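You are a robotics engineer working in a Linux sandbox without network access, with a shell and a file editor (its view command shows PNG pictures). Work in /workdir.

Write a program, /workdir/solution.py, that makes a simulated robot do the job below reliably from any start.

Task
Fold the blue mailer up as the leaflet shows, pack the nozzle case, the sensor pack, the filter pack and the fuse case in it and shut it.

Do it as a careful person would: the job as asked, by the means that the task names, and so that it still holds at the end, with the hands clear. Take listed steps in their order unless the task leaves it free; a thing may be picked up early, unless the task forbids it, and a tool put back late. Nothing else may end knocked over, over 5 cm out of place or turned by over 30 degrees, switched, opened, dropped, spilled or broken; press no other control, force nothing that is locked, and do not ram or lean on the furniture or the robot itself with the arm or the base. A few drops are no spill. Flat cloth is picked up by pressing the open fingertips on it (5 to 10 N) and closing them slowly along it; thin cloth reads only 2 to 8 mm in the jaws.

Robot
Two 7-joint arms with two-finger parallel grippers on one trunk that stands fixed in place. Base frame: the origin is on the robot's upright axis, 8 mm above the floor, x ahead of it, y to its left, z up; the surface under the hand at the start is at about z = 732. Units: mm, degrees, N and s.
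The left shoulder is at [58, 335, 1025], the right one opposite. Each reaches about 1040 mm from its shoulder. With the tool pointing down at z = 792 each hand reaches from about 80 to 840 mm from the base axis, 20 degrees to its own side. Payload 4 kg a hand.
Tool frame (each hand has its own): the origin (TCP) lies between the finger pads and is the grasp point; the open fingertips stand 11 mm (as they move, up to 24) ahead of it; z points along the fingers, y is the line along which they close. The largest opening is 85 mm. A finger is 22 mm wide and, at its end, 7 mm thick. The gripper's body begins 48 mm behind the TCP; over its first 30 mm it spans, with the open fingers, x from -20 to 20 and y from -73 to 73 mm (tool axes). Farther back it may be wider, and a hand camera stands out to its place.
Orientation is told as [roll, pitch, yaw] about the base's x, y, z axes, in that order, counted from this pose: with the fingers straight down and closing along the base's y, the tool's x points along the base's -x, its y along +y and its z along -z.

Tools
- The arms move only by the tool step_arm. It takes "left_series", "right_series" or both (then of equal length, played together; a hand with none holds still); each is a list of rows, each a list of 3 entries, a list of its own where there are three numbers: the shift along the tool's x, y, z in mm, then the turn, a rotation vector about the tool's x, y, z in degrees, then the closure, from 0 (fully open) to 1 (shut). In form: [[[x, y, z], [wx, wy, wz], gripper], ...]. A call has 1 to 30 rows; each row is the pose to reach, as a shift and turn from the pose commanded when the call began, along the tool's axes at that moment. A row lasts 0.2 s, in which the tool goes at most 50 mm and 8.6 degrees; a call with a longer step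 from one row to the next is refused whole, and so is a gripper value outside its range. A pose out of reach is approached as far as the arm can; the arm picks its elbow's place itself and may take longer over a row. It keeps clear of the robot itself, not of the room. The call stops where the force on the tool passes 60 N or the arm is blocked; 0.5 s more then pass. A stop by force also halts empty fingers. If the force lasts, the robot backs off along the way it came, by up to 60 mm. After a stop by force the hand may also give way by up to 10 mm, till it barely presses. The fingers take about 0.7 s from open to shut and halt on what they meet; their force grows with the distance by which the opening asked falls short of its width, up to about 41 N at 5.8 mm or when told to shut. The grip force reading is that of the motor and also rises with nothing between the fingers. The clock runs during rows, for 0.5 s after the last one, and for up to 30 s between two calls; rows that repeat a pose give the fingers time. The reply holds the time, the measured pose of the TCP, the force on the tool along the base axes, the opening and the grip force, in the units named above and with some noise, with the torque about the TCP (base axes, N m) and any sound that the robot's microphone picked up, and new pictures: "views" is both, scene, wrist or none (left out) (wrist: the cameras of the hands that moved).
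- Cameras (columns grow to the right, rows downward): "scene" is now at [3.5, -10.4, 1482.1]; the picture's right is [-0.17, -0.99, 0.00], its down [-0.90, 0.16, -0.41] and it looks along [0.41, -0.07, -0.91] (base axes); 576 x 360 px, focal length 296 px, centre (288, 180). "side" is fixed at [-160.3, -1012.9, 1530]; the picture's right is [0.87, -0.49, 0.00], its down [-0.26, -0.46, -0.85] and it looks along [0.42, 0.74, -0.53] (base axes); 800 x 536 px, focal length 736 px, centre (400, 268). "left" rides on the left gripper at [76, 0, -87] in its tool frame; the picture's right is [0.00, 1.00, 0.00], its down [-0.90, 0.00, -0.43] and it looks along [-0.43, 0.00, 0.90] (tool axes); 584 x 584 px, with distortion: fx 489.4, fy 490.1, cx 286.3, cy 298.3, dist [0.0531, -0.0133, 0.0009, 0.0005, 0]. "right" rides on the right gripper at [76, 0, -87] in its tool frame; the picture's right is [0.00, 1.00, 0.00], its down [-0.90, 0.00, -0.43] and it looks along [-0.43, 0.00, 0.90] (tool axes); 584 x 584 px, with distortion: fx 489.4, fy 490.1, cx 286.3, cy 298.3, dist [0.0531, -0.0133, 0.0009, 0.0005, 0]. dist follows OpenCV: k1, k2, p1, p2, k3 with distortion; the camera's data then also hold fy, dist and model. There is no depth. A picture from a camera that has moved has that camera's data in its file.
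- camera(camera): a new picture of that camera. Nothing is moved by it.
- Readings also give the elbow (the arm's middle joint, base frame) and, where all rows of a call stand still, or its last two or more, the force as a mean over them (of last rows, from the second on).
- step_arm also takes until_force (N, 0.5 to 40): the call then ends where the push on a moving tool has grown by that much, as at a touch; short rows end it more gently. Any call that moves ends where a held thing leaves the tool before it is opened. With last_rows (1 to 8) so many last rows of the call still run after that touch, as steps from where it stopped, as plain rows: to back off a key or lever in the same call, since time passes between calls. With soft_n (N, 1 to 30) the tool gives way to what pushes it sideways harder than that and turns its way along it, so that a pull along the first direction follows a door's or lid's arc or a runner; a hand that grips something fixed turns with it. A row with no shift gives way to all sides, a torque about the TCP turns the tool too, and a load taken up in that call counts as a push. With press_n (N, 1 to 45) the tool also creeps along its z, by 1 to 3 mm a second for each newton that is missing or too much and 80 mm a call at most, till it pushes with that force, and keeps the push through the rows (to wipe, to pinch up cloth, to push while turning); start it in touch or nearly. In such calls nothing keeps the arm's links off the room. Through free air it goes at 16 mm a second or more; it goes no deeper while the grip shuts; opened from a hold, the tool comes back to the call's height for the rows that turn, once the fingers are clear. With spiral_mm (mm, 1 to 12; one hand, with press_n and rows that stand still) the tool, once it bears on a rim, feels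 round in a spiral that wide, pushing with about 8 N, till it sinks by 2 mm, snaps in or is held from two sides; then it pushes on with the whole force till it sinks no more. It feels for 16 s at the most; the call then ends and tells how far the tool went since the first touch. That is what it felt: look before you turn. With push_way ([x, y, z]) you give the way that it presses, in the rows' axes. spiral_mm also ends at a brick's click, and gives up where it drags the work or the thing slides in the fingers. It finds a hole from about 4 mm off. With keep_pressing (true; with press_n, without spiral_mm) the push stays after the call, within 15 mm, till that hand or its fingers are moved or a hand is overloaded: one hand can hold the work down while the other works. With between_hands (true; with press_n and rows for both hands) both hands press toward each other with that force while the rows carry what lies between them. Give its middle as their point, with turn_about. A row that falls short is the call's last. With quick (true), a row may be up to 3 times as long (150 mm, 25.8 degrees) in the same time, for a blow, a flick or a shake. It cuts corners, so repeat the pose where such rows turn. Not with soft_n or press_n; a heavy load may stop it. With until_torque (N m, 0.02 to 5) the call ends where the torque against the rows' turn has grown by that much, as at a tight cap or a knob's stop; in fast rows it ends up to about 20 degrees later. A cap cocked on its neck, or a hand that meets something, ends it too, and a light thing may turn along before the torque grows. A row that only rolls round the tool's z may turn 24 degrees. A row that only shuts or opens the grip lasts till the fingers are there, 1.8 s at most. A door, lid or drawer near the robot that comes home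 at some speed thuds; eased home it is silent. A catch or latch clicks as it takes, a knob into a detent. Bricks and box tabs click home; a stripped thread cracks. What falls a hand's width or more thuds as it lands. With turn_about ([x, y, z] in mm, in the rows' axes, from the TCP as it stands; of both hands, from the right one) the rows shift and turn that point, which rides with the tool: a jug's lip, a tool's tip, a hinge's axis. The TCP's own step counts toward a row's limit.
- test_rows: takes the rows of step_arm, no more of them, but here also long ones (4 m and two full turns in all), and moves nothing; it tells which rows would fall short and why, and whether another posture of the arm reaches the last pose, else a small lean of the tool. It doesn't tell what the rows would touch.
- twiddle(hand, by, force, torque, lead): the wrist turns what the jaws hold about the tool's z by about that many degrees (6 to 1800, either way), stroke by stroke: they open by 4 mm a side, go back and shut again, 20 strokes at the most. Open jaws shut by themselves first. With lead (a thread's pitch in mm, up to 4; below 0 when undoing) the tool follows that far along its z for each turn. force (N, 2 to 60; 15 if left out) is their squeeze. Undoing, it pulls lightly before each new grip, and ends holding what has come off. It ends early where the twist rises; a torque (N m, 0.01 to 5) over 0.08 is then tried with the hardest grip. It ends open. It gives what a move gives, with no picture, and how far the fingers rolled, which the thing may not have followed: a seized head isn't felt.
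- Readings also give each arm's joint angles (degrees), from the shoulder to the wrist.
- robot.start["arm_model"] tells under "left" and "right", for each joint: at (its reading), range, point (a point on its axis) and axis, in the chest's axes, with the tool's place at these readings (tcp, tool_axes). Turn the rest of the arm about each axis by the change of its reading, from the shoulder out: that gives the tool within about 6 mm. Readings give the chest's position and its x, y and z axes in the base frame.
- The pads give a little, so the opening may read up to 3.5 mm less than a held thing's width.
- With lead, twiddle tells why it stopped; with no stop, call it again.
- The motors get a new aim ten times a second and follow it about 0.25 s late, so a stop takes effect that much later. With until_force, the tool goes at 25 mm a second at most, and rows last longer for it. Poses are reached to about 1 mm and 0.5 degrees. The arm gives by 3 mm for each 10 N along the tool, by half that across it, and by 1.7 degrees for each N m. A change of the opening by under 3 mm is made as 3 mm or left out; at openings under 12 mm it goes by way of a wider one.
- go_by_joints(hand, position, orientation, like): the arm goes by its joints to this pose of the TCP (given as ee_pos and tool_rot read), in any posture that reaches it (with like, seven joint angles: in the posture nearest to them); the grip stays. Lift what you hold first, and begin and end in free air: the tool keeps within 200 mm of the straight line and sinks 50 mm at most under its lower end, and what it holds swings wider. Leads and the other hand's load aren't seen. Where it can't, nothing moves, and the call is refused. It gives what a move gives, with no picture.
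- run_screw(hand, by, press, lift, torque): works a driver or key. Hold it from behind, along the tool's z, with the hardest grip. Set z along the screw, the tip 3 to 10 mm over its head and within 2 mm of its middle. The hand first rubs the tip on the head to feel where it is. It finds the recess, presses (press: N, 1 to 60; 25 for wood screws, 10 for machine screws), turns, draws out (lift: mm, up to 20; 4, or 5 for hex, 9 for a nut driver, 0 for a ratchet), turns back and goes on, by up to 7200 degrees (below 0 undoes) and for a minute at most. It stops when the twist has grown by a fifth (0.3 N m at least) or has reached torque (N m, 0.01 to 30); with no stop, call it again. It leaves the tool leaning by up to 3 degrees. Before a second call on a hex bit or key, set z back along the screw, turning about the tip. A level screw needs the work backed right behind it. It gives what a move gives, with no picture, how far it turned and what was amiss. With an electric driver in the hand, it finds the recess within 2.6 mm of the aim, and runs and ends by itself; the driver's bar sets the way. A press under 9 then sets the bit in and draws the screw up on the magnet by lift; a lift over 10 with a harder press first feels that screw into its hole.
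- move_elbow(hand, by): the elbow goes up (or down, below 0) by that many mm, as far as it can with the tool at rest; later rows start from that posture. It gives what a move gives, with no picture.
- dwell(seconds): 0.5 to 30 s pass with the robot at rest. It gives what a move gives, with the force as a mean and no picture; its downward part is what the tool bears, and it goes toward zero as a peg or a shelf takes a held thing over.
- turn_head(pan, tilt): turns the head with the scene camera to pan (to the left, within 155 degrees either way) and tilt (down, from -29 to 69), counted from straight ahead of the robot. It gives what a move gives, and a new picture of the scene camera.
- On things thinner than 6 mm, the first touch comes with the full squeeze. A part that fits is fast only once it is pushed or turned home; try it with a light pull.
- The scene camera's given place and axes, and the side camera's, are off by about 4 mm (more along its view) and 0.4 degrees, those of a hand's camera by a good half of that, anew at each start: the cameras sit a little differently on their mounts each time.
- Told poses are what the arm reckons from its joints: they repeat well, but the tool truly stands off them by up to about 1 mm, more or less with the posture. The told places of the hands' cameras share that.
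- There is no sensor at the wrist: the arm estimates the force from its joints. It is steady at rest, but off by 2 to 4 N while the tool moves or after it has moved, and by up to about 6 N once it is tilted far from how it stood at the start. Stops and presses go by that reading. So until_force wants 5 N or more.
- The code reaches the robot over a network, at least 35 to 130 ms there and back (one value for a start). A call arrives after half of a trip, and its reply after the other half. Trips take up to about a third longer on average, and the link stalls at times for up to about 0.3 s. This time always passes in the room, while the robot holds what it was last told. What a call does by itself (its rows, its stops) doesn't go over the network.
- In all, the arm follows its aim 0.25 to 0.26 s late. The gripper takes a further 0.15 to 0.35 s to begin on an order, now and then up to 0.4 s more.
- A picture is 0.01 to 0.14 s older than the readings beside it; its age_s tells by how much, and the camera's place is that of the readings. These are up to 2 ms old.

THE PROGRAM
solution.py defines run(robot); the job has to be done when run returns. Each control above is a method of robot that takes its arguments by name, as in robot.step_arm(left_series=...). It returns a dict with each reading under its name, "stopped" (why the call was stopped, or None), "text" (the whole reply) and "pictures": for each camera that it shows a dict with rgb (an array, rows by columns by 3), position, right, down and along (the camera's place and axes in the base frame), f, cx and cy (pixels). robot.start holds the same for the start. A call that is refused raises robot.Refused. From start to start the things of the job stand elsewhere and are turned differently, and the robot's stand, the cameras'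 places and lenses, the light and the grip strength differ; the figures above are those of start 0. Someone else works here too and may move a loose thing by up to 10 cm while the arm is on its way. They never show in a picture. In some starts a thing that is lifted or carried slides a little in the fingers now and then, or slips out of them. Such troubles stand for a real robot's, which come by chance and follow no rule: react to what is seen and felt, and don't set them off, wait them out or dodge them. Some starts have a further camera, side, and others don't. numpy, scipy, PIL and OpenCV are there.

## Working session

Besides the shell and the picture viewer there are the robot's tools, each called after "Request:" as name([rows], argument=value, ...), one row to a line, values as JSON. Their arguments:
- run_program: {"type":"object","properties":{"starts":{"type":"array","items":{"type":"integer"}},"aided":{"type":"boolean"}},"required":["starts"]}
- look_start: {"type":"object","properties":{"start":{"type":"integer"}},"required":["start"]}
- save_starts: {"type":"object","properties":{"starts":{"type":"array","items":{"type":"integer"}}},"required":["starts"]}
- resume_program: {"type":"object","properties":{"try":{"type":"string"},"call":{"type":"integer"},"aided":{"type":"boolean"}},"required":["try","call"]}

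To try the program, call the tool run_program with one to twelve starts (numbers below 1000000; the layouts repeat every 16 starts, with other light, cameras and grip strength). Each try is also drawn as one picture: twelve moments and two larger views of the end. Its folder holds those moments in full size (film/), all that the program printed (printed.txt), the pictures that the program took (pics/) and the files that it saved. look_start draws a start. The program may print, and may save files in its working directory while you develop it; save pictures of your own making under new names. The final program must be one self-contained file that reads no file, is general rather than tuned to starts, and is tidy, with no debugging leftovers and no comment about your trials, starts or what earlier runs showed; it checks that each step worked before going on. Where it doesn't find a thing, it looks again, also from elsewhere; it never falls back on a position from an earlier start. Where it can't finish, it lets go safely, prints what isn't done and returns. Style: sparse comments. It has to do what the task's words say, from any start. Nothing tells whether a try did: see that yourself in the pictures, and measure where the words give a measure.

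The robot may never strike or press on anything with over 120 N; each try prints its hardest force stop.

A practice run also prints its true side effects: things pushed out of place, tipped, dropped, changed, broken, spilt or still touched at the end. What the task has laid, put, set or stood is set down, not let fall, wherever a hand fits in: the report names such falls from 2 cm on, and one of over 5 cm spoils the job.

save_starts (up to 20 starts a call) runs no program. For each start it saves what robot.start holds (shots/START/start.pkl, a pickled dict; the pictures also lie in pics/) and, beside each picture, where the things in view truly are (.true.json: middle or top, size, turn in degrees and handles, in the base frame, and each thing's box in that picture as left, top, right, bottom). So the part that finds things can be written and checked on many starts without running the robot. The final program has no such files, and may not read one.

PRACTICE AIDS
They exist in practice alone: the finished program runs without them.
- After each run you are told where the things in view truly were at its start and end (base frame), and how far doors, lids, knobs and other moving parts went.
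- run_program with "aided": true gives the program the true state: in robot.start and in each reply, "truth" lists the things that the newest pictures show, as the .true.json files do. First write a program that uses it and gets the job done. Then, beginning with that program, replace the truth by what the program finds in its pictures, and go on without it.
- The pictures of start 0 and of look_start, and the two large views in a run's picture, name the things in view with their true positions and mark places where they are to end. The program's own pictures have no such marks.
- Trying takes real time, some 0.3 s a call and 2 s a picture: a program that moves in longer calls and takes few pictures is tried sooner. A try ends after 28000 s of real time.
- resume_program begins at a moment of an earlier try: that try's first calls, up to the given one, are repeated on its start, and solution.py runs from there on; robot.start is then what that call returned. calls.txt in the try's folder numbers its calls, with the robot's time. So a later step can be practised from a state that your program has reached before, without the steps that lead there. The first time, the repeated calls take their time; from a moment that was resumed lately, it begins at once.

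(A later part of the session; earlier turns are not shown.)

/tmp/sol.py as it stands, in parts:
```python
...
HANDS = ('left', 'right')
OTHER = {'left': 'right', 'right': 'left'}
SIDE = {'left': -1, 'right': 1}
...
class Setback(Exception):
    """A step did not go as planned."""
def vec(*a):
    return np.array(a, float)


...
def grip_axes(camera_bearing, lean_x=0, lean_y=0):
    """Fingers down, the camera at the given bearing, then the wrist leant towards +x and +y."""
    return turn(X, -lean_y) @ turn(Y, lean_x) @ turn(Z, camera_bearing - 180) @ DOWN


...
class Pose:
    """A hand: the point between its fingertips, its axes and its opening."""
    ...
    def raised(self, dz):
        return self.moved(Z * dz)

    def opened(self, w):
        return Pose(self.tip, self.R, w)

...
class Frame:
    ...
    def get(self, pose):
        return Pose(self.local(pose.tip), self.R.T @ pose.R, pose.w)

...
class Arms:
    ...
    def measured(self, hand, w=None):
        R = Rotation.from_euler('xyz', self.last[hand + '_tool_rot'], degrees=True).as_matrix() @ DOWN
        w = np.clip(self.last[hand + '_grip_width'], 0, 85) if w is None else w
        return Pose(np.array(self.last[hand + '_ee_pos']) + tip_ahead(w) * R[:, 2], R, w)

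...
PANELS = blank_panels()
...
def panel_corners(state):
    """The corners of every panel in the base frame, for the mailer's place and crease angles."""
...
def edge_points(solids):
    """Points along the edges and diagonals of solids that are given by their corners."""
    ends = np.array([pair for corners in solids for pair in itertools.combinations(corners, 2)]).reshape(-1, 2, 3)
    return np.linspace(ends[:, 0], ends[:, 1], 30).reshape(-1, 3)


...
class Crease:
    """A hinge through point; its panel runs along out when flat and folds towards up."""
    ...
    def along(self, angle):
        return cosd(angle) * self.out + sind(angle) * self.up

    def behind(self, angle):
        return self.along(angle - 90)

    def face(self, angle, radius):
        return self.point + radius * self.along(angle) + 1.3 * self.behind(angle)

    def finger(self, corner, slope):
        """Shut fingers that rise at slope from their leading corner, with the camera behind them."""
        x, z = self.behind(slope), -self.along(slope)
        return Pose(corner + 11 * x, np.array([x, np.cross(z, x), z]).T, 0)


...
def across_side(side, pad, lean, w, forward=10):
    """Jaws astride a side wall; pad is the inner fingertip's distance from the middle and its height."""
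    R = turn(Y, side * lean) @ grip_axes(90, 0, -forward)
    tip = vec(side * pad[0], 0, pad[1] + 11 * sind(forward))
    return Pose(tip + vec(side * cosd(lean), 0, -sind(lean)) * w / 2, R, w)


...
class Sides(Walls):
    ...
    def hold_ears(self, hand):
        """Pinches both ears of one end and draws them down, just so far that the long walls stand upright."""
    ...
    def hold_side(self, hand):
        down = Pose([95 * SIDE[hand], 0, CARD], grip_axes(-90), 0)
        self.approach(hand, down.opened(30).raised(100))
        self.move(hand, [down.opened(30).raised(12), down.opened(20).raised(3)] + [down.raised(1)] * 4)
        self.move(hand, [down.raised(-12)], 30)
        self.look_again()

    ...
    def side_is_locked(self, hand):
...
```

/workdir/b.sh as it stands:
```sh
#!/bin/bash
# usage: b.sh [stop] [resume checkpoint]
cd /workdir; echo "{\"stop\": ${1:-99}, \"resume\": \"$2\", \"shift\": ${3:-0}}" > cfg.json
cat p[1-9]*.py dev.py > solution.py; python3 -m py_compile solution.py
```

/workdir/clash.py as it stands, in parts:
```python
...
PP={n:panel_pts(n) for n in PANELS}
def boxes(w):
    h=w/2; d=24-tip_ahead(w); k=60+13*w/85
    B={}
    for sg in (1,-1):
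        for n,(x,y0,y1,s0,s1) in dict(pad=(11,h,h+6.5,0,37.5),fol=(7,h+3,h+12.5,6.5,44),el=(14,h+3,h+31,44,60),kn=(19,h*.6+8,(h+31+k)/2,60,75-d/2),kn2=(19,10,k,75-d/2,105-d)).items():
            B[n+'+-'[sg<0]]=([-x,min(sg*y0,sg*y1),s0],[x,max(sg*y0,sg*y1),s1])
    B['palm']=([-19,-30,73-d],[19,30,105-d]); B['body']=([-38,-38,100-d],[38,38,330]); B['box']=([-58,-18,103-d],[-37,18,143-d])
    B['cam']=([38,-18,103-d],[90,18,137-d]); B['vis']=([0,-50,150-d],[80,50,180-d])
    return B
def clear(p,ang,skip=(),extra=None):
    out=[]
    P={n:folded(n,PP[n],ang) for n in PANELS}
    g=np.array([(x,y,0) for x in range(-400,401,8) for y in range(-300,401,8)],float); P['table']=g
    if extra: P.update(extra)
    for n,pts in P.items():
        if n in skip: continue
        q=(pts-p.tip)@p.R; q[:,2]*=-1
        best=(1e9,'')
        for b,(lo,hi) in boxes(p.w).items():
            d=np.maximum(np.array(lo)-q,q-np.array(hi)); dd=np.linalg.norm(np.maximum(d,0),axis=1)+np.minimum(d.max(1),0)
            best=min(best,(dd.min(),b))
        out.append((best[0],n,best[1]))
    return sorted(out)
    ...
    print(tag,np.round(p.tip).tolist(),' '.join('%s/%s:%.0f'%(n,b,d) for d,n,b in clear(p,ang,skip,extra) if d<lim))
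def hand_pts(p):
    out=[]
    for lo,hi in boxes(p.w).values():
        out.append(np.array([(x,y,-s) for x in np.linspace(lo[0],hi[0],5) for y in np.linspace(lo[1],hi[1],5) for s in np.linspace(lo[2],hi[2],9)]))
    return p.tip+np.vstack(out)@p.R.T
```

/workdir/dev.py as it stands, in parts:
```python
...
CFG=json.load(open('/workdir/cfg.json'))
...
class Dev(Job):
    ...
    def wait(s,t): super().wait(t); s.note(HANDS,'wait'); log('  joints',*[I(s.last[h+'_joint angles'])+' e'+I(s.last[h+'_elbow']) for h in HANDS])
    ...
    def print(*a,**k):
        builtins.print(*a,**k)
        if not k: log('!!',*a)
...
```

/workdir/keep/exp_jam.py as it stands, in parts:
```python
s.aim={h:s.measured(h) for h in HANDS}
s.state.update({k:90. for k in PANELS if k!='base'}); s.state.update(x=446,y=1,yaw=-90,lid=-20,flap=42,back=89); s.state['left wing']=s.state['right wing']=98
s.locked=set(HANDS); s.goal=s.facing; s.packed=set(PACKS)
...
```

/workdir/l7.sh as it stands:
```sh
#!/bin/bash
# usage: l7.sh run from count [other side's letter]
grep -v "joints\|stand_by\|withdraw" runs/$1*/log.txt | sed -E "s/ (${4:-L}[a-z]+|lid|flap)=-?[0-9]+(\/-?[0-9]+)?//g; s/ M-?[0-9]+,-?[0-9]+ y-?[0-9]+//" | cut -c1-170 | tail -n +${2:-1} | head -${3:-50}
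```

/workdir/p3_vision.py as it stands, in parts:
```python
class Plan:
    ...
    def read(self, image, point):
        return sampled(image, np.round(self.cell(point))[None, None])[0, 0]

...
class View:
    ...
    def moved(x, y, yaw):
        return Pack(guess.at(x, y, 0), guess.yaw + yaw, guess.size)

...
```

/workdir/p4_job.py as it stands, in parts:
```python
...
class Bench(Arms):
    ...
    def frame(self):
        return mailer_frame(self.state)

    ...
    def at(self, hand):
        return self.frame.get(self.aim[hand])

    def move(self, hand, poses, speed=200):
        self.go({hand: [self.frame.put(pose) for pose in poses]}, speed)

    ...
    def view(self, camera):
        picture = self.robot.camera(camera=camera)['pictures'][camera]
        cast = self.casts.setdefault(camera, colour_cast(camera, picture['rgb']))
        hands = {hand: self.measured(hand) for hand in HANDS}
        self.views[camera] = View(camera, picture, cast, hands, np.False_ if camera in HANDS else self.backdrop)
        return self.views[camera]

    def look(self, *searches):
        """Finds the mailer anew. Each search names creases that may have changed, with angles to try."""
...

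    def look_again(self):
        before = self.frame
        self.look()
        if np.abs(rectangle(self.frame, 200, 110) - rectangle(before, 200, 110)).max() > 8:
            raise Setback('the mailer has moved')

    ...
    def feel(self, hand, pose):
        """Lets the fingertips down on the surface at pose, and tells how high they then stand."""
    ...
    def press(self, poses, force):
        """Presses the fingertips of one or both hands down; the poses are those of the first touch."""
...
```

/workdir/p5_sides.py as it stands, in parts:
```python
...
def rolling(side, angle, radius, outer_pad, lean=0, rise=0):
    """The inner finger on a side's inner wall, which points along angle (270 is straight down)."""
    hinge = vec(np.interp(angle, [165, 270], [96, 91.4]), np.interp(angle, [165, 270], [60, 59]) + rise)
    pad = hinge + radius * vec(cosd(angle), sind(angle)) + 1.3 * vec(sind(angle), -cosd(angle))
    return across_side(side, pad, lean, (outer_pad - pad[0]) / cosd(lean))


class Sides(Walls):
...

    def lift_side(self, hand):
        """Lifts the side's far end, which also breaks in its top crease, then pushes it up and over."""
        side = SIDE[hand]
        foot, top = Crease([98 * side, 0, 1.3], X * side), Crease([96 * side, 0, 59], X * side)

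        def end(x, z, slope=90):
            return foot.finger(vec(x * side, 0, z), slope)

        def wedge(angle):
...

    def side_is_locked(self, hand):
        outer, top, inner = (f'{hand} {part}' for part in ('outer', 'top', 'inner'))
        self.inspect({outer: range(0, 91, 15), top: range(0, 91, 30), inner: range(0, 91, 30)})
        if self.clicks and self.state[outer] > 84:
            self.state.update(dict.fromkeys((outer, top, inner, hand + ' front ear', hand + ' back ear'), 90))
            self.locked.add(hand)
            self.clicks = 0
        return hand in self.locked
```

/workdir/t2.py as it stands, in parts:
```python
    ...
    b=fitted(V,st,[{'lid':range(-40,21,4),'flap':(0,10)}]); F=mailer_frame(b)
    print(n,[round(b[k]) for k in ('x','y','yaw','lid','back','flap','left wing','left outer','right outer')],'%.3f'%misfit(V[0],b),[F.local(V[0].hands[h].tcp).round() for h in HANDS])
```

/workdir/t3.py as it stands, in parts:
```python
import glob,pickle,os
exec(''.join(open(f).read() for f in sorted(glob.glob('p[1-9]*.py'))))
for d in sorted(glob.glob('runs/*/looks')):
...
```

View /workdir/v/m1.png

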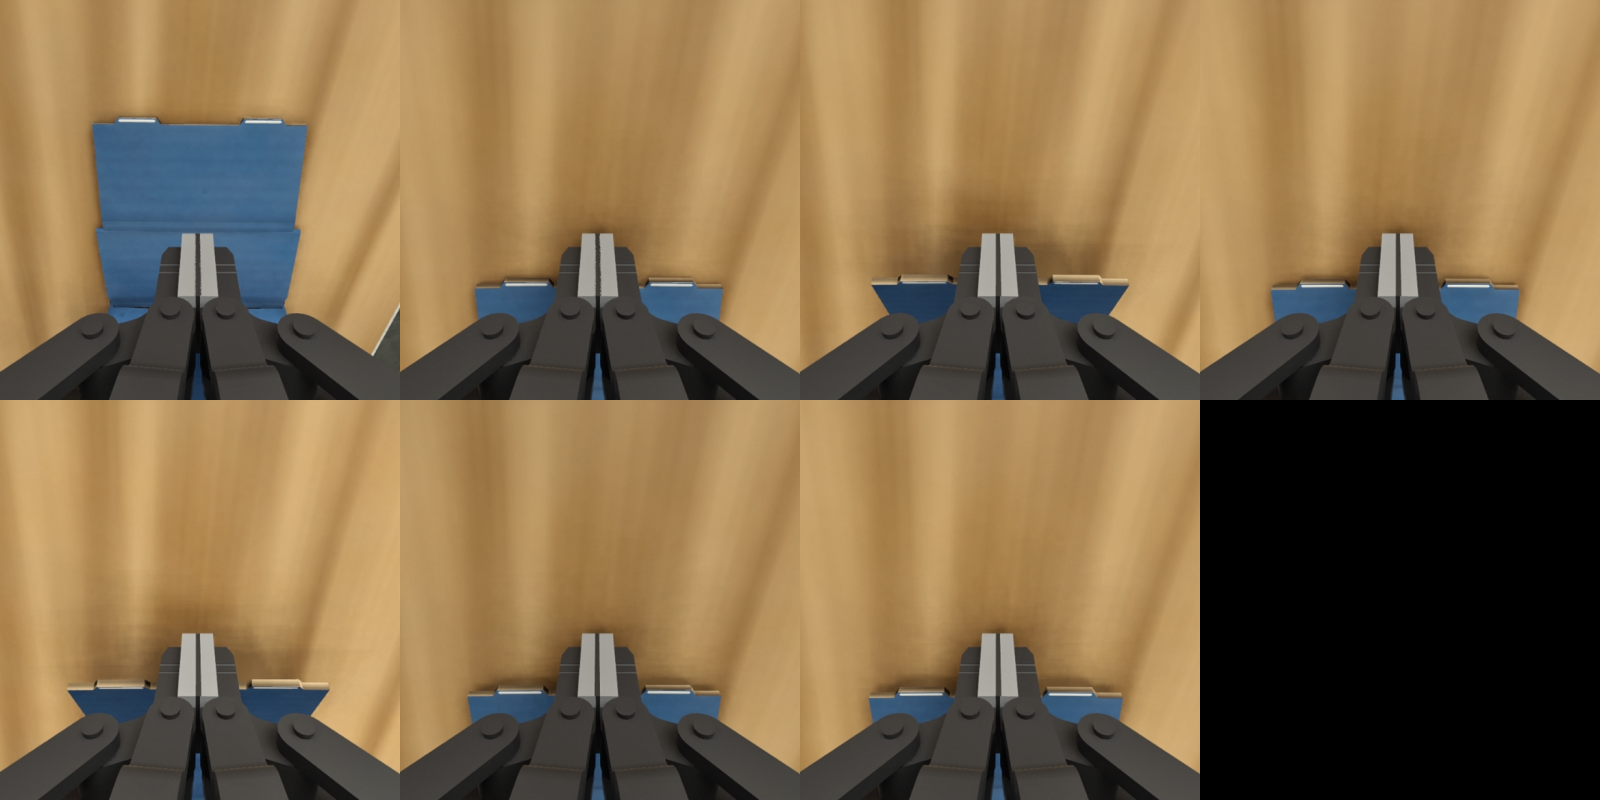

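```bash
cd /workdir; cat > cl3.py <<'E'
import glob
exec(''.join(open(f).read() for f in sorted(glob.glob('p[1-9]*.py'))))
src=open('clash.py').read(); exec(src[src.index('def boxes'):src.index('def clear')]); exec(src[src.index('def hand_pts'):])
def dist(p,pts):
    q=(pts-p.tip)@p.R; q[:,2]*=-1; best=(1e9,'')
    for b,(lo,hi) in boxes(p.w).items():
        d=np.maximum(np.array(lo)-q,q-np.array(hi)); best=min(best,((np.linalg.norm(np.maximum(d,0),axis=1)+np.minimum(d.max(1),0)).min(),b))
    return best
st={**dict.fromkeys(PANELS,90.),'x':0,'y':0,'z':0,'yaw':0,'lid':-26,'flap':0,'left wing':0,'right wing':0}
C=dict(zip(PANELS,panel_corners(st)))
lid=edge_points([C[n] for n in C if n in('lid','flap','left wing','right wing')])[::3]; box=edge_points([C[n] for n in ('front','back','left top')])
res=[]
for py,fw,ln in itertools.product((0,10,20),(10,),(-9,0)):
    P=across_side(1,(90.1,13.5),ln,15.5,fw).moved(py*Y); pp=hand_pts(P); dl=dist(P,lid)
    print(py,fw,ln,'pinch-lid %.0f %s'%dl)
    for b,lx,ly in itertools.product((-120,-105,-90,-75,-60),(25,35,45,55),(-15,-25,-35)):
        Q=Pose([91,-42,62],grip_axes(b,-lx,ly),0); d=min(dist(Q,pp),dist(P,hand_pts(Q)))
        res.append((ly,round(d[0]),d[1],py,ln,b,lx,'box %.0f %s'%dist(Q.raised(6),box)))
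for ly in (-15,-25,-35):
    for py in (0,10,20):
        for r in sorted([r for r in res if r[0]==ly and r[3]==py and r[4]==-9],key=lambda r:-r[1])[:3]: print(r)
E
python3 cl3.py; grep -h -B0 "heard: click" -A1 runs/07[3-9]*/log.txt runs/1*/log.txt | grep -o "roll_side:[0-9]*.*w[0-9]*\|press:[0-9]*" | sed -E 's/\|.*w/w/' | sort | uniq -c; grep -n "class Lid" -A60 p6_lid.py | grep -n "grip_axes"
```

```text
0 10 -9 pinch-lid 28 kn-
0 10 0 pinch-lid 30 kn-
10 10 -9 pinch-lid 38 kn-
10 10 0 pinch-lid 39 kn-
20 10 -9 pinch-lid 41 box
20 10 0 pinch-lid 44 box
(-15, -11, 'kn2-', 0, -9, -120, 55, 'box 5 pad-')
(-15, -12, 'body', 0, -9, -105, 55, 'box 4 pad+')
(-15, -15, 'body', 0, -9, -120, 45, 'box 5 pad-')
(-15, -6, 'box', 10, -9, -105, 55, 'box 4 pad+')
(-15, -7, 'box', 10, -9, -120, 55, 'box 5 pad-')
(-15, -10, 'body', 10, -9, -90, 55, 'box 0 kn2+')
(-15, -3, 'kn+', 20, -9, -120, 55, 'box 5 pad-')
(-15, -6, 'box', 20, -9, -105, 55, 'box 4 pad+')
(-15, -7, 'box', 20, -9, -90, 55, 'box 0 kn2+')
(-25, -9, 'box', 0, -9, -105, 55, 'box 4 pad+')
(-25, -9, 'body', 0, -9, -90, 55, 'box -1 kn2+')
(-25, -10, 'kn2-', 0, -9, -120, 55, 'box 4 pad-')
(-25, -6, 'kn2-', 10, -9, -120, 55, 'box 4 pad-')
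(-25, -6, 'box', 10, -9, -90, 55, 'box -1 kn2+')
(-25, -7, 'box', 10, -9, -105, 55, 'box 4 pad+')
(-25, -2, 'kn+', 20, -9, -120, 55, 'box 4 pad-')
(-25, -2, 'el-', 20, -9, -105, 55, 'box 4 pad+')
(-25, -5, 'body', 20, -9, -120, 45, 'box 4 pad-')
(-35, -5, 'el-', 0, -9, -105, 55, 'box 4 pad+')
(-35, -6, 'kn2-', 0, -9, -120, 45, 'box 3 pad-')
(-35, -7, 'kn+', 0, -9, -120, 55, 'box 3 pad-')
(-35, -2, 'el-', 10, -9, -105, 55, 'box 4 pad+')
(-35, -4, 'kn2-', 10, -9, -120, 45, 'box 3 pad-')
(-35, -4, 'kn+', 10, -9, -120, 55, 'box 3 pad-')
(-35, 4, 'el-', 20, -9, -105, 55, 'box 4 pad+')
(-35, 3, 'body', 20, -9, -120, 45, 'box 3 pad-')
(-35, 2, 'el-', 20, -9, -105, 45, 'box 4 pad-')
      1 press:6
     13 roll_side:10 w14
     35 roll_side:10 w15
      2 roll_side:7 w14
      4 roll_side:7 w15
37:70-        R = grip_axes(90 - 90 * side, 25 * side)
```

```bash
cd /workdir && cat > exp.py <<'E'
for h in HANDS: s.aim[h]=s.measured(h,85)
hand=CFG['shift']==6 and 'right' or 'left'; side=SIDE[hand]; other=OTHER[hand]
s.side_is_locked(hand)
s.hold_side(other) if other in s.locked else s.hold_ears(other)
foot, top = Crease([98 * side, 0, 1.3], X * side), Crease([96.5 * side, 0, 59], X * side)
inner=Crease([90.5*side,0,59],X*side)
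up = [foot.finger(foot.face(angle, radius), 45) for angle, radius in ((25, 50), (45, 50), (65, 50), (90, 52), (90, 60))]
over = [top.finger(top.face(slope + 90, 12), slope).raised(-depth) for slope, depth in ((45, 0), (60, 2), (75, 6), (92, 11))]
def push(a): return Pose(inner.point+46*inner.along(a)+6.5*inner.behind(a),grip_axes(-90,-45*side),0)
beside = up[0].moved(40 * foot.out)
s.move(hand, [beside.raised(90), beside]); s.move(hand, up, 60); s.move(hand, over, 30)
free = s.frame.get(s.measured(other, 0)).opened(30)
s.move(other, [free] * 5 + [free.raised(90)], 100)
s.move(other,[push(195).moved(vec(-30*side,0,45)),push(195)])
s.move(other,[push(a) for a in (210,225,240)],50)
s.move(hand,over[2:0:-1],30)
s.move(other,[push(a) for a in (250,260)],25)
s.move(other,[push(a) for a in (266,272)],25)
s.view('side') if 0 else None
s.move(hand,over[2:],30)
s.wait(1)
s.move(other,[push(240),push(195),push(195).moved(vec(-60*side,0,60))])
s.wait(2)
s.move(hand,[over[-1].raised(70)])
print(s.side_is_locked(hand))
E
./b.sh 7 runs/124_start294/cp6.pkl 6
```

```text
(no output)
```

Request:
resume_program(try="123_start294", call=380, aided=true)

```text
start 294: the program ran to its end; ended at 677 s after 31 calls; force stops 0; side effects: none; picture: runs/130_start294/film.png
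truly, at the start (base frame, mm): blue mailer middle [467.0, -77.0, 749.0], turned -80.0 degrees; nozzle case middle [408.0, 214.0, 755.0], turned 73.0 degrees; blue mailer inside top [471.0, -76.0, 750.0], turned -80.0 degrees; sensor pack middle [508.0, 181.0, 756.0], turned 95.0 degrees; filter pack middle [337.0, -460.0, 755.0], turned -88.0 degrees; fuse case middle [543.0, -375.0, 755.0], turned -143.0 degrees; blue mailer left back ear middle [529.0, 56.0, 749.0], turned to 0.0 degrees (shut 90.0, open 0.0); blue mailer left lid wing middle [615.0, 59.0, 749.0], turned to 0.0 degrees (shut 90.0, open 0.0); blue mailer left wall top middle [440.0, 80.0, 749.0], turned to 0.0 degrees (shut 90.0, open 0.0); blue mailer left inner wall middle [434.0, 111.0, 749.0], turned to 0.0 degrees (shut 90.0, open 0.0); blue mailer left outer wall middle [445.0, 48.0, 749.0], turned to -0.0 degrees (shut 90.0, open 0.0); blue mailer right inner wall middle [501.0, -264.0, 749.0], turned to 0.0 degrees (shut 90.0, open 0.0); blue mailer right wall top middle [495.0, -233.0, 749.0], turned to 0.0 degrees (shut 90.0, open 0.0); blue mailer right outer wall middle [490.0, -202.0, 749.0], turned to -0.0 degrees (shut 90.0, open 0.0); blue mailer right front ear middle [406.0, -209.0, 749.0], turned to -0.0 degrees (shut 90.0, open 0.0); blue mailer back wall middle [551.0, -62.0, 749.0], turned to -0.0 degrees (shut 90.0, open 0.0)
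truly, at the end (base frame, mm): blue mailer middle [453.0, -2.0, 749.0], turned -88.0 degrees; nozzle case middle [400.0, 308.0, 755.0], turned 75.0 degrees; blue mailer inside top [457.0, -2.0, 750.0], turned -88.0 degrees; sensor pack middle [519.0, 319.0, 756.0], turned 94.0 degrees; filter pack middle [337.0, -460.0, 755.0], turned -88.0 degrees; fuse case middle [543.0, -375.0, 755.0], turned -143.0 degrees; blue mailer left lid wing middle [538.0, 108.0, 853.0], turned to 0.1 degrees (shut 90.0, open 0.0); blue mailer right lid wing middle [544.0, -108.0, 853.0], turned to 0.1 degrees (shut 90.0, open 0.0); blue mailer left wall top middle [451.0, 93.0, 806.0], turned to 92.0 degrees (shut 90.0, open 0.0); blue mailer right wall top middle [456.0, -97.0, 806.0], turned to 86.0 degrees (shut 90.0, open 0.0); blue mailer left outer wall middle [451.0, 96.0, 778.0], turned to 89.5 degrees (shut 90.0, open 0.0); blue mailer tuck flap middle [584.0, 1.0, 919.0], turned to 1.0 degrees (shut 90.0, open 0.0); blue mailer right outer wall middle [456.0, -101.0, 778.0], turned to 89.5 degrees (shut 90.0, open 0.0); blue mailer left inner wall middle [451.0, 89.0, 778.0], turned to 87.3 degrees (shut 90.0, open 0.0); blue mailer right inner wall middle [456.0, -94.0, 778.0], turned to 93.2 degrees (shut 90.0, open 0.0); blue mailer left front ear middle [419.0, 92.0, 776.0], turned to 89.5 degrees (shut 90.0, open 0.0)
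truly, parts that move: blue mailer left back ear turns from 90 (shut) to 0 (open) degrees: 0 at the start, 0 to 89.6 on the way, 89.5 at the end; blue mailer left lid wing turns from 90 (shut) to 0 (open) degrees: 0 at the start, 0 to 0.1 on the way, 0.1 at the end; blue mailer left wall top turns from 90 (shut) to 0 (open) degrees: 0 at the start, 0 to 93.2 on the way, 92 at the end; blue mailer left inner wall turns from 90 (shut) to 0 (open) degrees: 0 at the start, 0 to 88.7 on the way, 87.3 at the end; blue mailer left outer wall turns from 90 (shut) to 0 (open) degrees: -0 at the start, -0 to 90 on the way, 89.5 at the end; blue mailer right inner wall turns from 90 (shut) to 0 (open) degrees: 0 at the start, 0 to 112.3 on the way, 93.2 at the end; blue mailer right wall top turns from 90 (shut) to 0 (open) degrees: 0 at the start, 0 to 87.5 on the way, 86 at the end; blue mailer right outer wall turns from 90 (shut) to 0 (open) degrees: -0 at the start, -0 to 90.5 on the way, 89.5 at the end
True
```

```bash
cd /workdir && ./l7.sh 130; grep joints runs/130*/log.txt
```

```text
  LOOK 292 452.6,-3.5,747.8 -88.5 err 0.5,0.4,-0.2 -0.5 mis 0.002,0.006,0.002 front=93/89 back=88/88 Ro=51/52 Rt=47/31 Ri=62/78 Rfe=93/93 Rbe=91/91 0.5s
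294 t637 approach:2 |l -95.4,-0.2,102.5 w30.1 F-3,-1,0 back=88 front=91
296 t639 hold_side:3 |l -94.7,-0.8,4.5 w9.2 F-2,-1,6 back=88 front=91
297 t641 hold_side:4 |l -94.5,-0.7,4.5 w9.2 F-5,-6,31 back=88 front=91
  LOOK 300 453.2,-4.3,747.8 -88.4 err 0.7,-0.2,-0.2 -0.6 mis 0.003,0.032,0.003 front=94/91 back=87/88 Ro=51/52 Rt=47/31 Ri=62/78 Rfe=93/93 Rbe=91/91 0.2s
301 t643 <module>:10 |r 191.0,-0.2,13.4 w0.0 F-2,2,1 back=88 front=91 Ri=78 Ro=51 Rt=31
302 t646 <module>:10 |r 107.3,-0.7,53.7 w0.0 F0,-0,-1 Rbe=91 Rfe=93 Ri=78 Ro=89 Rt=31
303 t649 <module>:10 |r 96.1,0.7,59.1 w0.0 F5,-3,19 Rbe=92 Rfe=93 Ri=77 Ro=90 Rt=86
304 t651 <module>:12 |l -95.6,-1.6,94.1 w30.1 F-1,-1,-1 Rbe=92 Rfe=93 Ri=76 Ro=90 Rt=86
305 t654 <module>:13 |l 44.1,-0.3,53.1 w0.0 F-1,-0,-2 back=88 front=91 Rbe=92 Rfe=93 Ri=75 Ro=90 Rt=87
306 t655 <module>:14 |l 61.4,-0.5,21.9 w0.0 F-1,-1,-1 back=88 front=91 Rbe=92 Rfe=93 Ri=75 Ro=90 Rt=88
307 t657 <module>:15 |r 95.9,0.3,60.6 w0.0 F-1,0,5 back=88 front=91 Rbe=90 Rfe=90 Ri=84 Ro=87 Rt=65
308 t658 <module>:16 |l 75.7,-0.8,14.4 w0.0 F-3,-0,1 back=88 front=91 Rbe=90 Rfe=90 Ri=105 Ro=89 Rt=64
309 t659 <module>:17 |l 85.0,-0.0,12.2 w0.0 F-3,-1,-1 back=88 front=91 Rbe=90 Rfe=90 Ri=112 Ro=90 Rt=68
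    >> 310 heard: click, click
310 t661 <module>:19 |r 96.1,0.4,58.9 w0.0 F3,-5,21 back=89 front=91 Rbe=90 Rfe=90 Ri=94 Ro=90 Rt=87
311 t662 wait |l 84.8,-0.6,12.0 w0.0 F-4,-1,-3 |r 96.1,0.4,58.9 w0.0 F3,-5,20 back=89 front=91 Rbe=90 Rfe=90 Ri=94 Ro=90 Rt=87
312 t664 <module>:21 |l -16.0,-0.5,113.2 w0.0 F-1,0,-1 front=91 Rbe=90 Rfe=90 Ri=93 Ro=90 Rt=87
313 t667 wait |l -15.8,-0.8,112.8 w0.0 F-1,0,-1 |r 96.0,0.5,58.9 w0.0 F3,-5,20 front=91 Rbe=90 Rfe=90 Ri=93 Ro=90 Rt=87
314 t668 <module>:23 |r 95.8,-0.2,119.0 w0.0 F-1,0,-0 back=89 front=91 Rfe=90 Ri=93 Ro=90 Rt=86
  LOOK 319 453.2,-1.9,747.8 -88.1 err 0.1,-0.2,-0.2 0.1 mis 0.001,0.002,0.003 front=93/91 back=89/89 Ro=91/90 Rt=90/86 Ri=90/93 Rfe=93/90 Rbe=91/90 0.3s
!! True
  joints 12,16,-8,99,-6,62,-98 -11,20,-38,99,5,62,-108
  joints -8,66,-53,108,60,4,105 e440,388,1197 30,36,-2,100,4,45,-123 e276,-212,1366
  joints -31,66,-77,114,53,26,115 e382,536,1202 30,36,-2,100,4,45,-123 e276,-212,1366
  joints 10,17,-11,98,-5,62,-98 12,16,-7,99,-6,62,-96
```

```bash
cd /workdir && python3 - <<'E'
s=open('p5_sides.py').read()
a=s.index('    def lift_side'); b=s.index('    def side_is_locked')
new='''    def let_go(self, hand):
        free = self.frame.get(self.measured(hand, 0)).opened(30)
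        self.move(hand, [free] * 5 + [free.raised(90)], 100)

    def end_is_up(self, hand):
        inner = dict(zip(PANELS, panel_corners(self.state)))[hand + ' inner']
        return inner[:, 2].max() > self.state['z'] + 10

    def pry_side(self, hand, foot):
        """Lifts the side's far end by friction, which breaks in its top crease. Tells the table's height there."""
        def end(x, z, slope=90):
            return foot.finger(x * foot.out + z * Z, slope)

        way = ([(217.5, -1.5), (213.5, -1.5)] + [(210.5, z) for z in (-1.5, -1.5, -1, 0, 1, 2, 3.5, 6, 9, 14)]
               + [(209.5, 20), (207.5, 30), (203, 40), (196, 49), (186, 56, 88)] + [(174, 58, 85)] * 5)
        give = len(self.locked) * foot.out
        self.move(hand, [end(225, 70)])
        for _ in range(3):
            floor = self.feel(hand, end(225, 0))
            if not self.end_is_up(hand):
                self.move(hand, [end(*stop).moved(floor * Z - give) for stop in way], 70)
                self.move(hand, [end(200, 40)], 150)
                self.look_again({hand + ' top': range(0, 61, 6)})
                self.move(hand, [end(218, 15), end(224, 3)], 150)
            if self.end_is_up(hand):
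                return floor
        raise Setback('the end of the side slips off the fingers')

    def lift_side(self, hand):
        """Gets a finger under the side, pushes it up and over, and sets the jaws astride it."""
        side = SIDE[hand]
        foot, top = Crease([98 * side, 0, 1.3], X * side), Crease([96 * side, 0, 59], X * side)

        def wedge(angle):
            stops = [1, 5, 12, 22, 35]
            return foot.finger(foot.face(angle, np.interp(angle, stops, [116, 108, 94, 88, 86])),
                               np.interp(angle, stops, [85, 70, 52, 50, 45]))

        def over(angle):
            return top.finger(top.face(angle, np.interp(angle, [95, 165], [30, 34])),
                              np.interp(angle, [100, 165], [45, 90]))

        floor = self.pry_side(hand, foot)
        self.move(hand, [wedge(a).raised(floor + 1.5) for a in (1, 5, 12, 17, 22)], 100)
        self.move(hand, [wedge(a) for a in (28, 35, 42, 48)], 100)
        self.move(hand, [wedge(a) for a in (56, 64, 72, 80, 88)], 100)
        self.move(hand, [over(a) for a in range(95, 166, 10)], 100)
        self.move(hand, [across_side(side, (63, 67), 0, 0)], 100)
        self.move(hand, [rolling(side, 168, 35, 116)] * 2 + [rolling(side, 180, 41, 112, 8)], 50)

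    def roll_side(self, hand):
        """Rolls the inner wall against the outer one and wipes it down in a light pinch."""
        side = SIDE[hand]
        self.move(hand, [rolling(side, 195, 42, 104, 8), rolling(side, 210, 44, 101, 4)], 50)
        self.move(hand, [rolling(side, *stop) for stop in ((225, 46, 102), (240, 48, 104, -5), (250, 49, 106, -9))], 25)
        self.wait(2)
        pinch = rolling(side, 270, 49, 105.5, -9, 3.5)
        self.move(hand, [rolling(side, 258, 49, 105.5, -9, 2)] * 3 + [pinch.opened(12.5)] * 5, 25)
        for w, depth in ((12.5, 10), (9.4, 17)):
            if not self.clicks:
                self.move(hand, [self.at(hand).opened(w)] * 3 + [pinch.opened(w).raised(-depth)], 15)
        free = pinch.opened(30).raised(-6)
        self.move(hand, [free] * 5 + [free.raised(66)], 100)
        self.seat_tabs(hand)
        self.let_go(OTHER[hand])

    def cap_side(self, hand):
        """For a side that has sprung back half rolled: one hand bears on its top, the other pushes its inner wall."""
        side, other = SIDE[hand], OTHER[hand]
        foot, top, inner = (Crease([x * side, 0, z], X * side) for x, z in ((98, 1.3), (96.5, 59), (90.5, 59)))
        up = [foot.finger(foot.face(angle, radius), 45)
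              for angle, radius in ((25, 50), (45, 50), (65, 50), (90, 52), (90, 60))]
        cap = [top.finger(top.face(slope + 90, 12), slope).raised(-depth)
               for slope, depth in ((45, 0), (60, 2), (75, 6), (92, 11))]
        push = [Pose(inner.face(angle, radius) + 5.2 * inner.behind(angle), grip_axes(-90, -45 * side), 0)
                for angle, radius in ((195, 42), (210, 44), (225, 46), (240, 46), (256, 46), (272, 46))]
        beside, inside = up[0].moved(40 * foot.out), push[0].moved(vec(-30 * side, 0, 45))
        self.move(hand, [beside.raised(90), beside])
        self.move(hand, up, 60)
        self.move(hand, cap, 30)
        self.let_go(other)
        self.move(other, [inside, push[0]])
        self.move(other, push[1:4], 50)
        self.move(hand, cap[2:0:-1], 30)
        self.move(other, push[4:], 25)
        self.move(hand, cap[2:], 30)
        self.move(other, [push[3], push[0], inside.moved(vec(-60 * side, 0, 15))])
        self.move(hand, [cap[-1].raised(32)], 100)
        if self.clicks:
            self.seat_tabs(hand)

    def seat_tabs(self, hand):
        strip = across_side(SIDE[hand], (93, 61), 0, 0, 0)
        self.move(hand, [strip.raised(18)], 100)
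        self.press({hand: strip}, 28)
        self.wait(2)
        self.move(hand, [strip.raised(60)])

    def fold_side(self, hand):
        other, self.clicks = OTHER[hand], 0
        if other in self.locked:
            self.hold_side(other)
        else:
            self.hold_ears(other)
        if self.state[hand + ' outer'] > 18 and self.state[hand + ' top'] + self.state[hand + ' inner'] > 55:
            self.cap_side(hand)
        else:
            self.lift_side(hand)
            self.roll_side(hand)
        self.state.update({hand + ' outer': 90, hand + ' top': 90, hand + ' inner': 90, 'front': 90, 'back': 89})

'''
open('p5_sides.py','w').write(s[:a]+new+s[b:])
s=open('p4_job.py').read()
s=s.replace('''    def look_again(self):
        before = self.frame
        self.look()''','''    def look_again(self, *searches):
        before = self.frame
        self.look(*searches)''')
open('p4_job.py','w').write(s)
E
grep -n "let_go" p*.py | cut -c1-120; grep -n "clicks" p*.py | cut -c1-140; cp keep/exp_from.py exp.py; ./b.sh 7 runs/124_start294/cp6.pkl 6; python3 lint.py | grep -v "unused local"
```

```text
p1_arms.py:158:                let_go = re.search(r'row (\d+).*left the tool', self.last['text'])
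p1_arms.py:159:                if let_go and not self.carrier:
p1_arms.py:160:                    return self.go({hand: path[i + int(let_go[1]):] or path[-1:] for hand, path in paths.
p5_sides.py:74:    def let_go(self, hand):
p5_sides.py:138:        self.let_go(OTHER[hand])
p5_sides.py:154:        self.let_go(other)
p1_arms.py:121:        self.robot, self.last, self.clicks, self.carrier = robot, robot.start, 0, None
p1_arms.py:152:            self.clicks += self.last['text'].count('click')
p5_sides.py:133:            if not self.clicks:
p5_sides.py:162:        if self.clicks:
p5_sides.py:173:        other, self.clicks = OTHER[hand], 0
p5_sides.py:188:        if self.clicks and self.state[outer] > 84:
p5_sides.py:191:            self.clicks = 0
unused globals set()
undefined self. set()
unused attrs set()
long 0 lines 1766
```

Request:
resume_program(try="123_start294", call=343, aided=true)

```text
start 294: the program ran to its end; ended at 878 s after 174 calls; force stops 0; side effects: none; picture: runs/131_start294/film.png
truly, at the start (base frame, mm): blue mailer middle [467.0, -77.0, 749.0], turned -80.0 degrees; nozzle case middle [408.0, 214.0, 755.0], turned 73.0 degrees; blue mailer inside top [471.0, -76.0, 750.0], turned -80.0 degrees; sensor pack middle [508.0, 181.0, 756.0], turned 95.0 degrees; filter pack middle [337.0, -460.0, 755.0], turned -88.0 degrees; fuse case middle [543.0, -375.0, 755.0], turned -143.0 degrees; blue mailer left back ear middle [529.0, 56.0, 749.0], turned to 0.0 degrees (shut 90.0, open 0.0); blue mailer left lid wing middle [615.0, 59.0, 749.0], turned to 0.0 degrees (shut 90.0, open 0.0); blue mailer left wall top middle [440.0, 80.0, 749.0], turned to 0.0 degrees (shut 90.0, open 0.0); blue mailer left inner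 wall middle [434.0, 111.0, 749.0], turned to 0.0 degrees (shut 90.0, open 0.0); blue mailer left outer wall middle [445.0, 48.0, 749.0], turned to -0.0 degrees (shut 90.0, open 0.0); blue mailer right inner wall middle [501.0, -264.0, 749.0], turned to 0.0 degrees (shut 90.0, open 0.0); blue mailer right wall top middle [495.0, -233.0, 749.0], turned to 0.0 degrees (shut 90.0, open 0.0); blue mailer right outer wall middle [490.0, -202.0, 749.0], turned to -0.0 degrees (shut 90.0, open 0.0); blue mailer right front ear middle [406.0, -209.0, 749.0], turned to -0.0 degrees (shut 90.0, open 0.0); blue mailer back wall middle [551.0, -62.0, 749.0], turned to -0.0 degrees (shut 90.0, open 0.0)
truly, at the end (base frame, mm): blue mailer middle [453.0, 0.0, 749.0], turned -89.0 degrees; nozzle case middle [400.0, 308.0, 755.0], turned 75.0 degrees; blue mailer inside top [457.0, 0.0, 750.0], turned -89.0 degrees; sensor pack middle [519.0, 319.0, 756.0], turned 94.0 degrees; filter pack middle [337.0, -460.0, 755.0], turned -88.0 degrees; fuse case middle [543.0, -375.0, 755.0], turned -143.0 degrees; blue mailer left lid wing middle [539.0, 109.0, 853.0], turned to 0.1 degrees (shut 90.0, open 0.0); blue mailer right lid wing middle [543.0, -107.0, 853.0], turned to 0.1 degrees (shut 90.0, open 0.0); blue mailer left wall top middle [452.0, 95.0, 806.0], turned to 91.0 degrees (shut 90.0, open 0.0); blue mailer right wall top middle [455.0, -96.0, 806.0], turned to 88.5 degrees (shut 90.0, open 0.0); blue mailer left outer wall middle [452.0, 98.0, 778.0], turned to 89.5 degrees (shut 90.0, open 0.0); blue mailer tuck flap middle [583.0, 2.0, 919.0], turned to 1.0 degrees (shut 90.0, open 0.0); blue mailer left inner wall middle [452.0, 91.0, 778.0], turned to 88.3 degrees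 (shut 90.0, open 0.0); blue mailer right outer wall middle [455.0, -99.0, 778.0], turned to 89.5 degrees (shut 90.0, open 0.0); blue mailer right inner wall middle [455.0, -92.0, 778.0], turned to 90.8 degrees (shut 90.0, open 0.0); blue mailer left front ear middle [421.0, 94.0, 776.0], turned to 89.5 degrees (shut 90.0, open 0.0)
truly, parts that move: blue mailer left back ear turns from 90 (shut) to 0 (open) degrees: 0 at the start, 0 to 89.8 on the way, 89.5 at the end; blue mailer left lid wing turns from 90 (shut) to 0 (open) degrees: 0 at the start, 0 to 0.1 on the way, 0.1 at the end; blue mailer left wall top turns from 90 (shut) to 0 (open) degrees: 0 at the start, 0 to 93.5 on the way, 91 at the end; blue mailer left inner wall turns from 90 (shut) to 0 (open) degrees: 0 at the start, 0 to 90.4 on the way, 88.3 at the end; blue mailer left outer wall turns from 90 (shut) to 0 (open) degrees: -0 at the start, -0 to 90.3 on the way, 89.5 at the end; blue mailer right inner wall turns from 90 (shut) to 0 (open) degrees: 0 at the start, 0 to 139.8 on the way, 90.8 at the end; blue mailer right wall top turns from 90 (shut) to 0 (open) degrees: 0 at the start, -0.7 to 90.1 on the way, 88.5 at the end; blue mailer right outer wall turns from 90 (shut) to 0 (open) degrees: -0 at the start, -0 to 90.5 on the way, 89.5 at the end
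check False
```

```bash
cd /workdir && ./l7.sh 131 1 60 | sed -E 's/ (back|front|Rbe|Rfe)=[0-9\/]+//g'
```

```text
  LOOK 292 450.6,-0.6,747.8 -88.8 err 0.4,0.4,-0.2 -0.2 mis 0.002,0.004,0.003 Ro=-4/-0 Rt=35/0 Ri=7/38 0.6s
!! check False
== STEP 6
294 t570 approach:2 |l -95.4,-0.0,102.3 w31.7 F-1,-1,0
296 t572 hold_side:3 |l -95.4,0.2,4.3 w9.2 F-2,-3,5
297 t573 hold_side:4 |l -95.2,0.3,4.2 w9.2 F-5,-7,31
  LOOK 300 450.5,-0.8,747.8 -88.9 err 0.2,0.5,-0.2 -0.1 mis 0.003,0.033,0.003 Ro=-4/-0 Rt=35/0 Ri=7/38 0.3s
301 t575 pry_side:8 |r 235.2,-1.0,70.1 w0.0 F-2,1,1 Ri=38 Rt=-1
302 t576 feel:2 |r 235.3,-0.9,6.2 w0.0 F-1,-0,1 Ri=38 Rt=-1
303 t577 feel:4 |r 235.3,-1.1,-1.0 w0.0 F-0,-0,7 Ri=38 Rt=-1
304 t580 lift_side:15 |r 187.5,-0.8,26.3 w0.0 F1,1,-0 Ri=50 Ro=6 Rt=4
305 t582 lift_side:16 |r 162.5,-0.3,56.9 w0.0 F2,2,-1 Ri=62 Ro=25 Rt=8
306 t583 lift_side:17 |r 109.1,-0.7,79.5 w0.0 F2,0,-0 Ri=63 Ro=63 Rt=7
307 t585 lift_side:18 |r 73.8,-0.5,69.6 w0.0 F0,-2,2 Ri=80 Ro=84 Rt=10
308 t588 lift_side:19 |r 62.1,-0.2,69.4 w0.0 F0,-1,0 Ri=88 Ro=79 Rt=10
309 t590 lift_side:20 |r 82.0,-0.1,59.0 w58.9 F-1,-1,2 Ri=90 Ro=85 Rt=9
310 t591 roll_side:3 |r 77.4,-0.6,39.9 w46.4 F1,-1,4 Ri=109 Ro=90 Rt=11
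    >> 311 stopped in row 6 (right hand): the held thing left the tool; the commanded pose is now the measured one
312 t596 play:13 |r 89.8,-0.2,18.9 w34.4 F-4,-1,-1 TILT1 Ri=139 Ro=90 Rt=15
312 t596 roll_side:4 |r 89.8,-0.2,18.9 w34.4 F-4,-1,-1 TILT1 Ri=139 Ro=90 Rt=15
313 t598 wait |l -94.0,1.2,2.9 w9.2 F1,-1,2 |r 89.9,-0.3,18.5 w33.7 F-4,-1,-1 TILT1 Ri=139 Ro=90 Rt=15
314 t600 roll_side:7 |r 98.3,0.0,17.9 w15.7 F-3,-1,0 TILT1 Ri=124 Ro=90 Rt=54
315 t602 roll_side:10 |r 97.9,0.7,11.5 w15.7 F2,0,9 Ri=120 Ro=90 Rt=59
316 t604 roll_side:10 |r 97.8,0.7,10.9 w15.1 F4,-3,22 Ri=120 Ro=90 Rt=60
317 t607 roll_side:12 |r 97.7,-0.1,77.9 w29.5 F-0,-0,-2 Ri=81 Ro=52 Rt=31
318 t608 seat_tabs:2 |r 93.3,-0.1,79.5 w0.0 F1,-1,-0 Ri=81 Ro=52 Rt=31
319 t609 press:2 |r 93.2,-0.6,67.2 w0.0 F-0,-0,1 Ri=81 Ro=52 Rt=31
320 t610 press:6 |r 92.9,-0.2,58.4 w0.0 F3,-3,17 Ri=89 Ro=50 Rt=32
321 t611 press:6 |r 92.6,-0.1,58.2 w0.0 F4,-5,27 Ri=90 Ro=51 Rt=32
322 t613 wait |l -95.4,0.9,3.3 w9.2 F-2,1,0 |r 91.7,-0.0,58.2 w0.0 F2,-4,26 Ri=90 Ro=52 Rt=32
323 t615 seat_tabs:5 |r 93.0,-0.2,121.6 w0.0 F-1,1,-0 Ri=81 Rt=31
324 t617 let_go:2 |l -95.3,0.6,93.5 w30.1 F-3,-1,-0 Ri=81 Rt=31
  LOOK 329 451.5,-3.2,747.8 -88.6 err 0.8,0.4,-0.2 -0.4 mis 0.002,0.007,0.002 Ro=50/51 Rt=53/31 Ri=61/81 0.4s
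331 t634 approach:2 |l -94.9,0.7,102.4 w31.7 F-2,-1,0
333 t636 hold_side:3 |l -95.6,0.4,3.5 w9.2 F-2,0,1
334 t637 hold_side:4 |l -95.3,0.5,3.5 w9.2 F-8,-5,28
  LOOK 337 451.7,-3.3,747.8 -88.9 err -0.2,0.3,-0.2 -0.1 mis 0.002,0.033,0.003 Ro=50/51 Rt=53/31 Ri=61/81 0.2s
338 t640 cap_side:11 |r 191.6,-0.5,15.3 w0.0 F-2,1,1 Ri=81 Ro=51 Rt=31
339 t643 cap_side:12 |r 107.5,-0.4,55.0 w0.0 F-1,0,-0 Ri=81 Ro=88 Rt=31
340 t646 cap_side:13 |r 95.6,0.4,59.1 w0.0 F4,-4,18 Ri=80 Ro=90 Rt=84
341 t648 let_go:2 |l -95.4,0.8,93.2 w30.1 F-2,-2,-1 Ri=79 Ro=90 Rt=84
342 t651 cap_side:15 |l 48.4,-0.9,53.9 w0.0 F-2,-1,0 Ri=78 Ro=90 Rt=85
343 t652 cap_side:16 |l 61.9,0.1,21.2 w0.0 F-2,-0,-1 Ri=78 Ro=90 Rt=85
344 t654 cap_side:17 |r 96.5,0.6,61.4 w0.0 F-2,1,3 Ri=83 Ro=87 Rt=64
345 t656 cap_side:18 |l 85.5,-0.3,11.7 w0.0 F-2,-0,0 Ri=113 Ro=90 Rt=65
346 t657 cap_side:19 |r 95.9,0.5,60.6 w0.0 F5,-3,20 Ri=109 Ro=90 Rt=69
347 t660 cap_side:20 |l -40.0,0.7,113.4 w0.0 F-1,-1,-2 Ri=108 Ro=90 Rt=69
348 t661 cap_side:21 |r 95.5,-0.2,82.3 w0.0 F-1,-1,-1 Ri=76 Ro=52 Rt=44
  LOOK 353 451.2,-2.6,747.8 -88.9 err 0.4,0.8,-0.2 -0.1 mis 0.003,0.005,0.005 Ro=52/52 Rt=52/44 Ri=87/76 0.3s
355 t679 approach:2 |l -94.6,-0.3,102.2 w31.1 F-3,-1,2
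357 t681 hold_side:3 |l -95.4,-0.1,3.6 w9.2 F-2,-1,1
358 t682 hold_side:4 |l -95.1,0.1,3.6 w9.2 F-7,-6,28
  LOOK 361 451.5,-2.9,747.8 -89.0 err 0.1,0.5,-0.2 -0.0 mis 0.003,0.033,0.003 Ro=52/52 Rt=52/44 Ri=87/76 0.3s
362 t685 cap_side:11 |r 192.8,0.1,15.1 w0.0 F-1,1,1 Ri=76 Ro=52 Rt=44
363 t688 cap_side:12 |r 106.8,-1.0,55.0 w0.0 F-1,2,0 Ri=76 Ro=87 Rt=44
364 t690 cap_side:13 |r 95.8,0.1,58.9 w0.0 F5,-4,17 Ri=76 Ro=90 Rt=87
365 t693 let_go:2 |l -95.2,-0.6,92.7 w30.1 F-1,-2,-2 Ri=75 Ro=90 Rt=87
366 t696 cap_side:15 |l 49.0,-0.8,53.6 w0.0 F-2,-2,-0 Ri=74 Ro=90 Rt=88
367 t697 cap_side:16 |l 61.6,-0.6,21.7 w0.0 F-2,0,0 Ri=74 Ro=90 Rt=88
368 t699 cap_side:17 |r 96.2,0.6,61.1 w0.0 F-2,3,3 Ri=83 Ro=87 Rt=64
```

```bash
cd /workdir && grep "cap_side:1[789]\|click\|LOOK" runs/131*/log.txt | sed -E 's/ (back|front|L[a-z]+|lid|flap)=[-0-9\/]+//g' | cut -c1-130 | tail -22
```

```text
  LOOK 353 451.2,-2.6,747.8 -88.9 err 0.4,0.8,-0.2 -0.1 mis 0.003,0.005,0.005 Ro=52/52 Rt=52/44 Ri=87/76 Rfe=93/89 Rbe=91/89 0.3s
  LOOK 361 451.5,-2.9,747.8 -89.0 err 0.1,0.5,-0.2 -0.0 mis 0.003,0.033,0.003 Ro=52/52 Rt=52/44 Ri=87/76 Rfe=93/89 Rbe=91/89 0.3s
368 t699 cap_side:17 |r 96.2,0.6,61.1 w0.0 F-2,3,3 M-2,1 y-0 Rbe=90 Rfe=89 Ri=83 Ro=87 Rt=64
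369 t701 cap_side:18 |l 85.2,-0.0,11.3 w0.0 F-2,-0,-0 M-1,1 y-0 Rbe=90 Rfe=90 Ri=111 Ro=90 Rt=67
370 t702 cap_side:19 |r 96.8,0.7,60.9 w0.0 F3,-5,22 M0,1 y-0 Rbe=90 Rfe=90 Ri=110 Ro=90 Rt=69
  LOOK 380 452.0,-1.8,747.8 -88.8 err 0.2,0.0,-0.2 -0.2 mis 0.002,0.005,0.005 Ro=52/52 Rt=52/45 Ri=87/74 Rfe=93/89 Rbe=91/89 0.3s
  LOOK 388 452.1,-2.8,747.8 -89.0 err 0.2,-0.1,-0.2 0.0 mis 0.003,0.033,0.003 Ro=52/52 Rt=52/45 Ri=87/74 Rfe=93/89 Rbe=91/89 0.2s
395 t754 cap_side:17 |r 96.3,1.2,60.8 w0.0 F-2,0,4 M-2,1 y0 Rbe=90 Rfe=89 Ri=83 Ro=87 Rt=65
396 t756 cap_side:18 |l 85.2,-0.1,10.9 w0.0 F-2,0,-1 M0,1 y0 Rbe=90 Rfe=90 Ri=110 Ro=90 Rt=67
397 t757 cap_side:19 |r 97.5,2.0,60.8 w0.0 F5,-4,24 M0,1 y0 Rbe=90 Rfe=90 Ri=109 Ro=90 Rt=69
  LOOK 404 452.5,-2.1,747.8 -88.8 err 0.9,0.5,-0.2 -0.2 mis 0.003,0.005,0.004 Ro=51/52 Rt=55/45 Ri=87/74 Rfe=93/89 Rbe=91/89 0.3s
  LOOK 412 453.1,-2.8,747.8 -88.9 err 0.2,-0.2,-0.2 -0.1 mis 0.003,0.034,0.003 Ro=51/52 Rt=55/45 Ri=87/74 Rfe=93/89 Rbe=91/89 0.2s
419 t797 cap_side:17 |r 97.2,1.2,60.6 w0.0 F-2,-0,2 M-3,1 y-0 Rbe=90 Rfe=89 Ri=83 Ro=87 Rt=65
420 t798 cap_side:18 |l 85.7,-0.3,11.0 w0.0 F-2,-2,-0 M-1,1 y-0 Rbe=90 Rfe=90 Ri=110 Ro=90 Rt=68
421 t800 cap_side:19 |r 97.8,1.4,60.9 w0.0 F5,-6,23 M-1,1 y-0 Rbe=90 Rfe=90 Ri=110 Ro=90 Rt=69
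  LOOK 431 453.4,-1.3,747.8 -88.8 err 0.7,0.6,-0.2 -0.2 mis 0.002,0.005,0.002 Ro=51/52 Rt=54/45 Ri=86/74 Rfe=93/89 Rbe=91/89 0.4s
  LOOK 439 452.8,-2.9,747.8 -89.0 err 0.1,0.2,-0.2 -0.0 mis 0.004,0.033,0.003 Ro=51/52 Rt=54/45 Ri=86/74 Rfe=93/89 Rbe=91/89 0.2s
446 t852 cap_side:17 |r 96.2,2.7,59.5 w0.0 F-1,1,2 M-4,1 y-0 Rbe=90 Rfe=89 Ri=83 Ro=87 Rt=67
447 t854 cap_side:18 |l 85.1,-0.8,11.4 w0.0 F-5,-1,-0 M-2,1 y-0 Rbe=90 Rfe=90 Ri=111 Ro=90 Rt=69
    >> 448 heard: click, click
448 t856 cap_side:19 |r 97.1,2.8,58.7 w0.0 F6,-5,22 M-2,1 y-0 Rbe=90 Rfe=90 Ri=93 Ro=90 Rt=87
  LOOK 462 453.2,-0.2,747.8 -88.7 err -0.2,-0.2,-0.2 -0.3 mis 0.001,0.002,0.004 Ro=91/90 Rt=90/88 Ri=90/91 Rfe=93/90 Rbe=91/90 0.3
```

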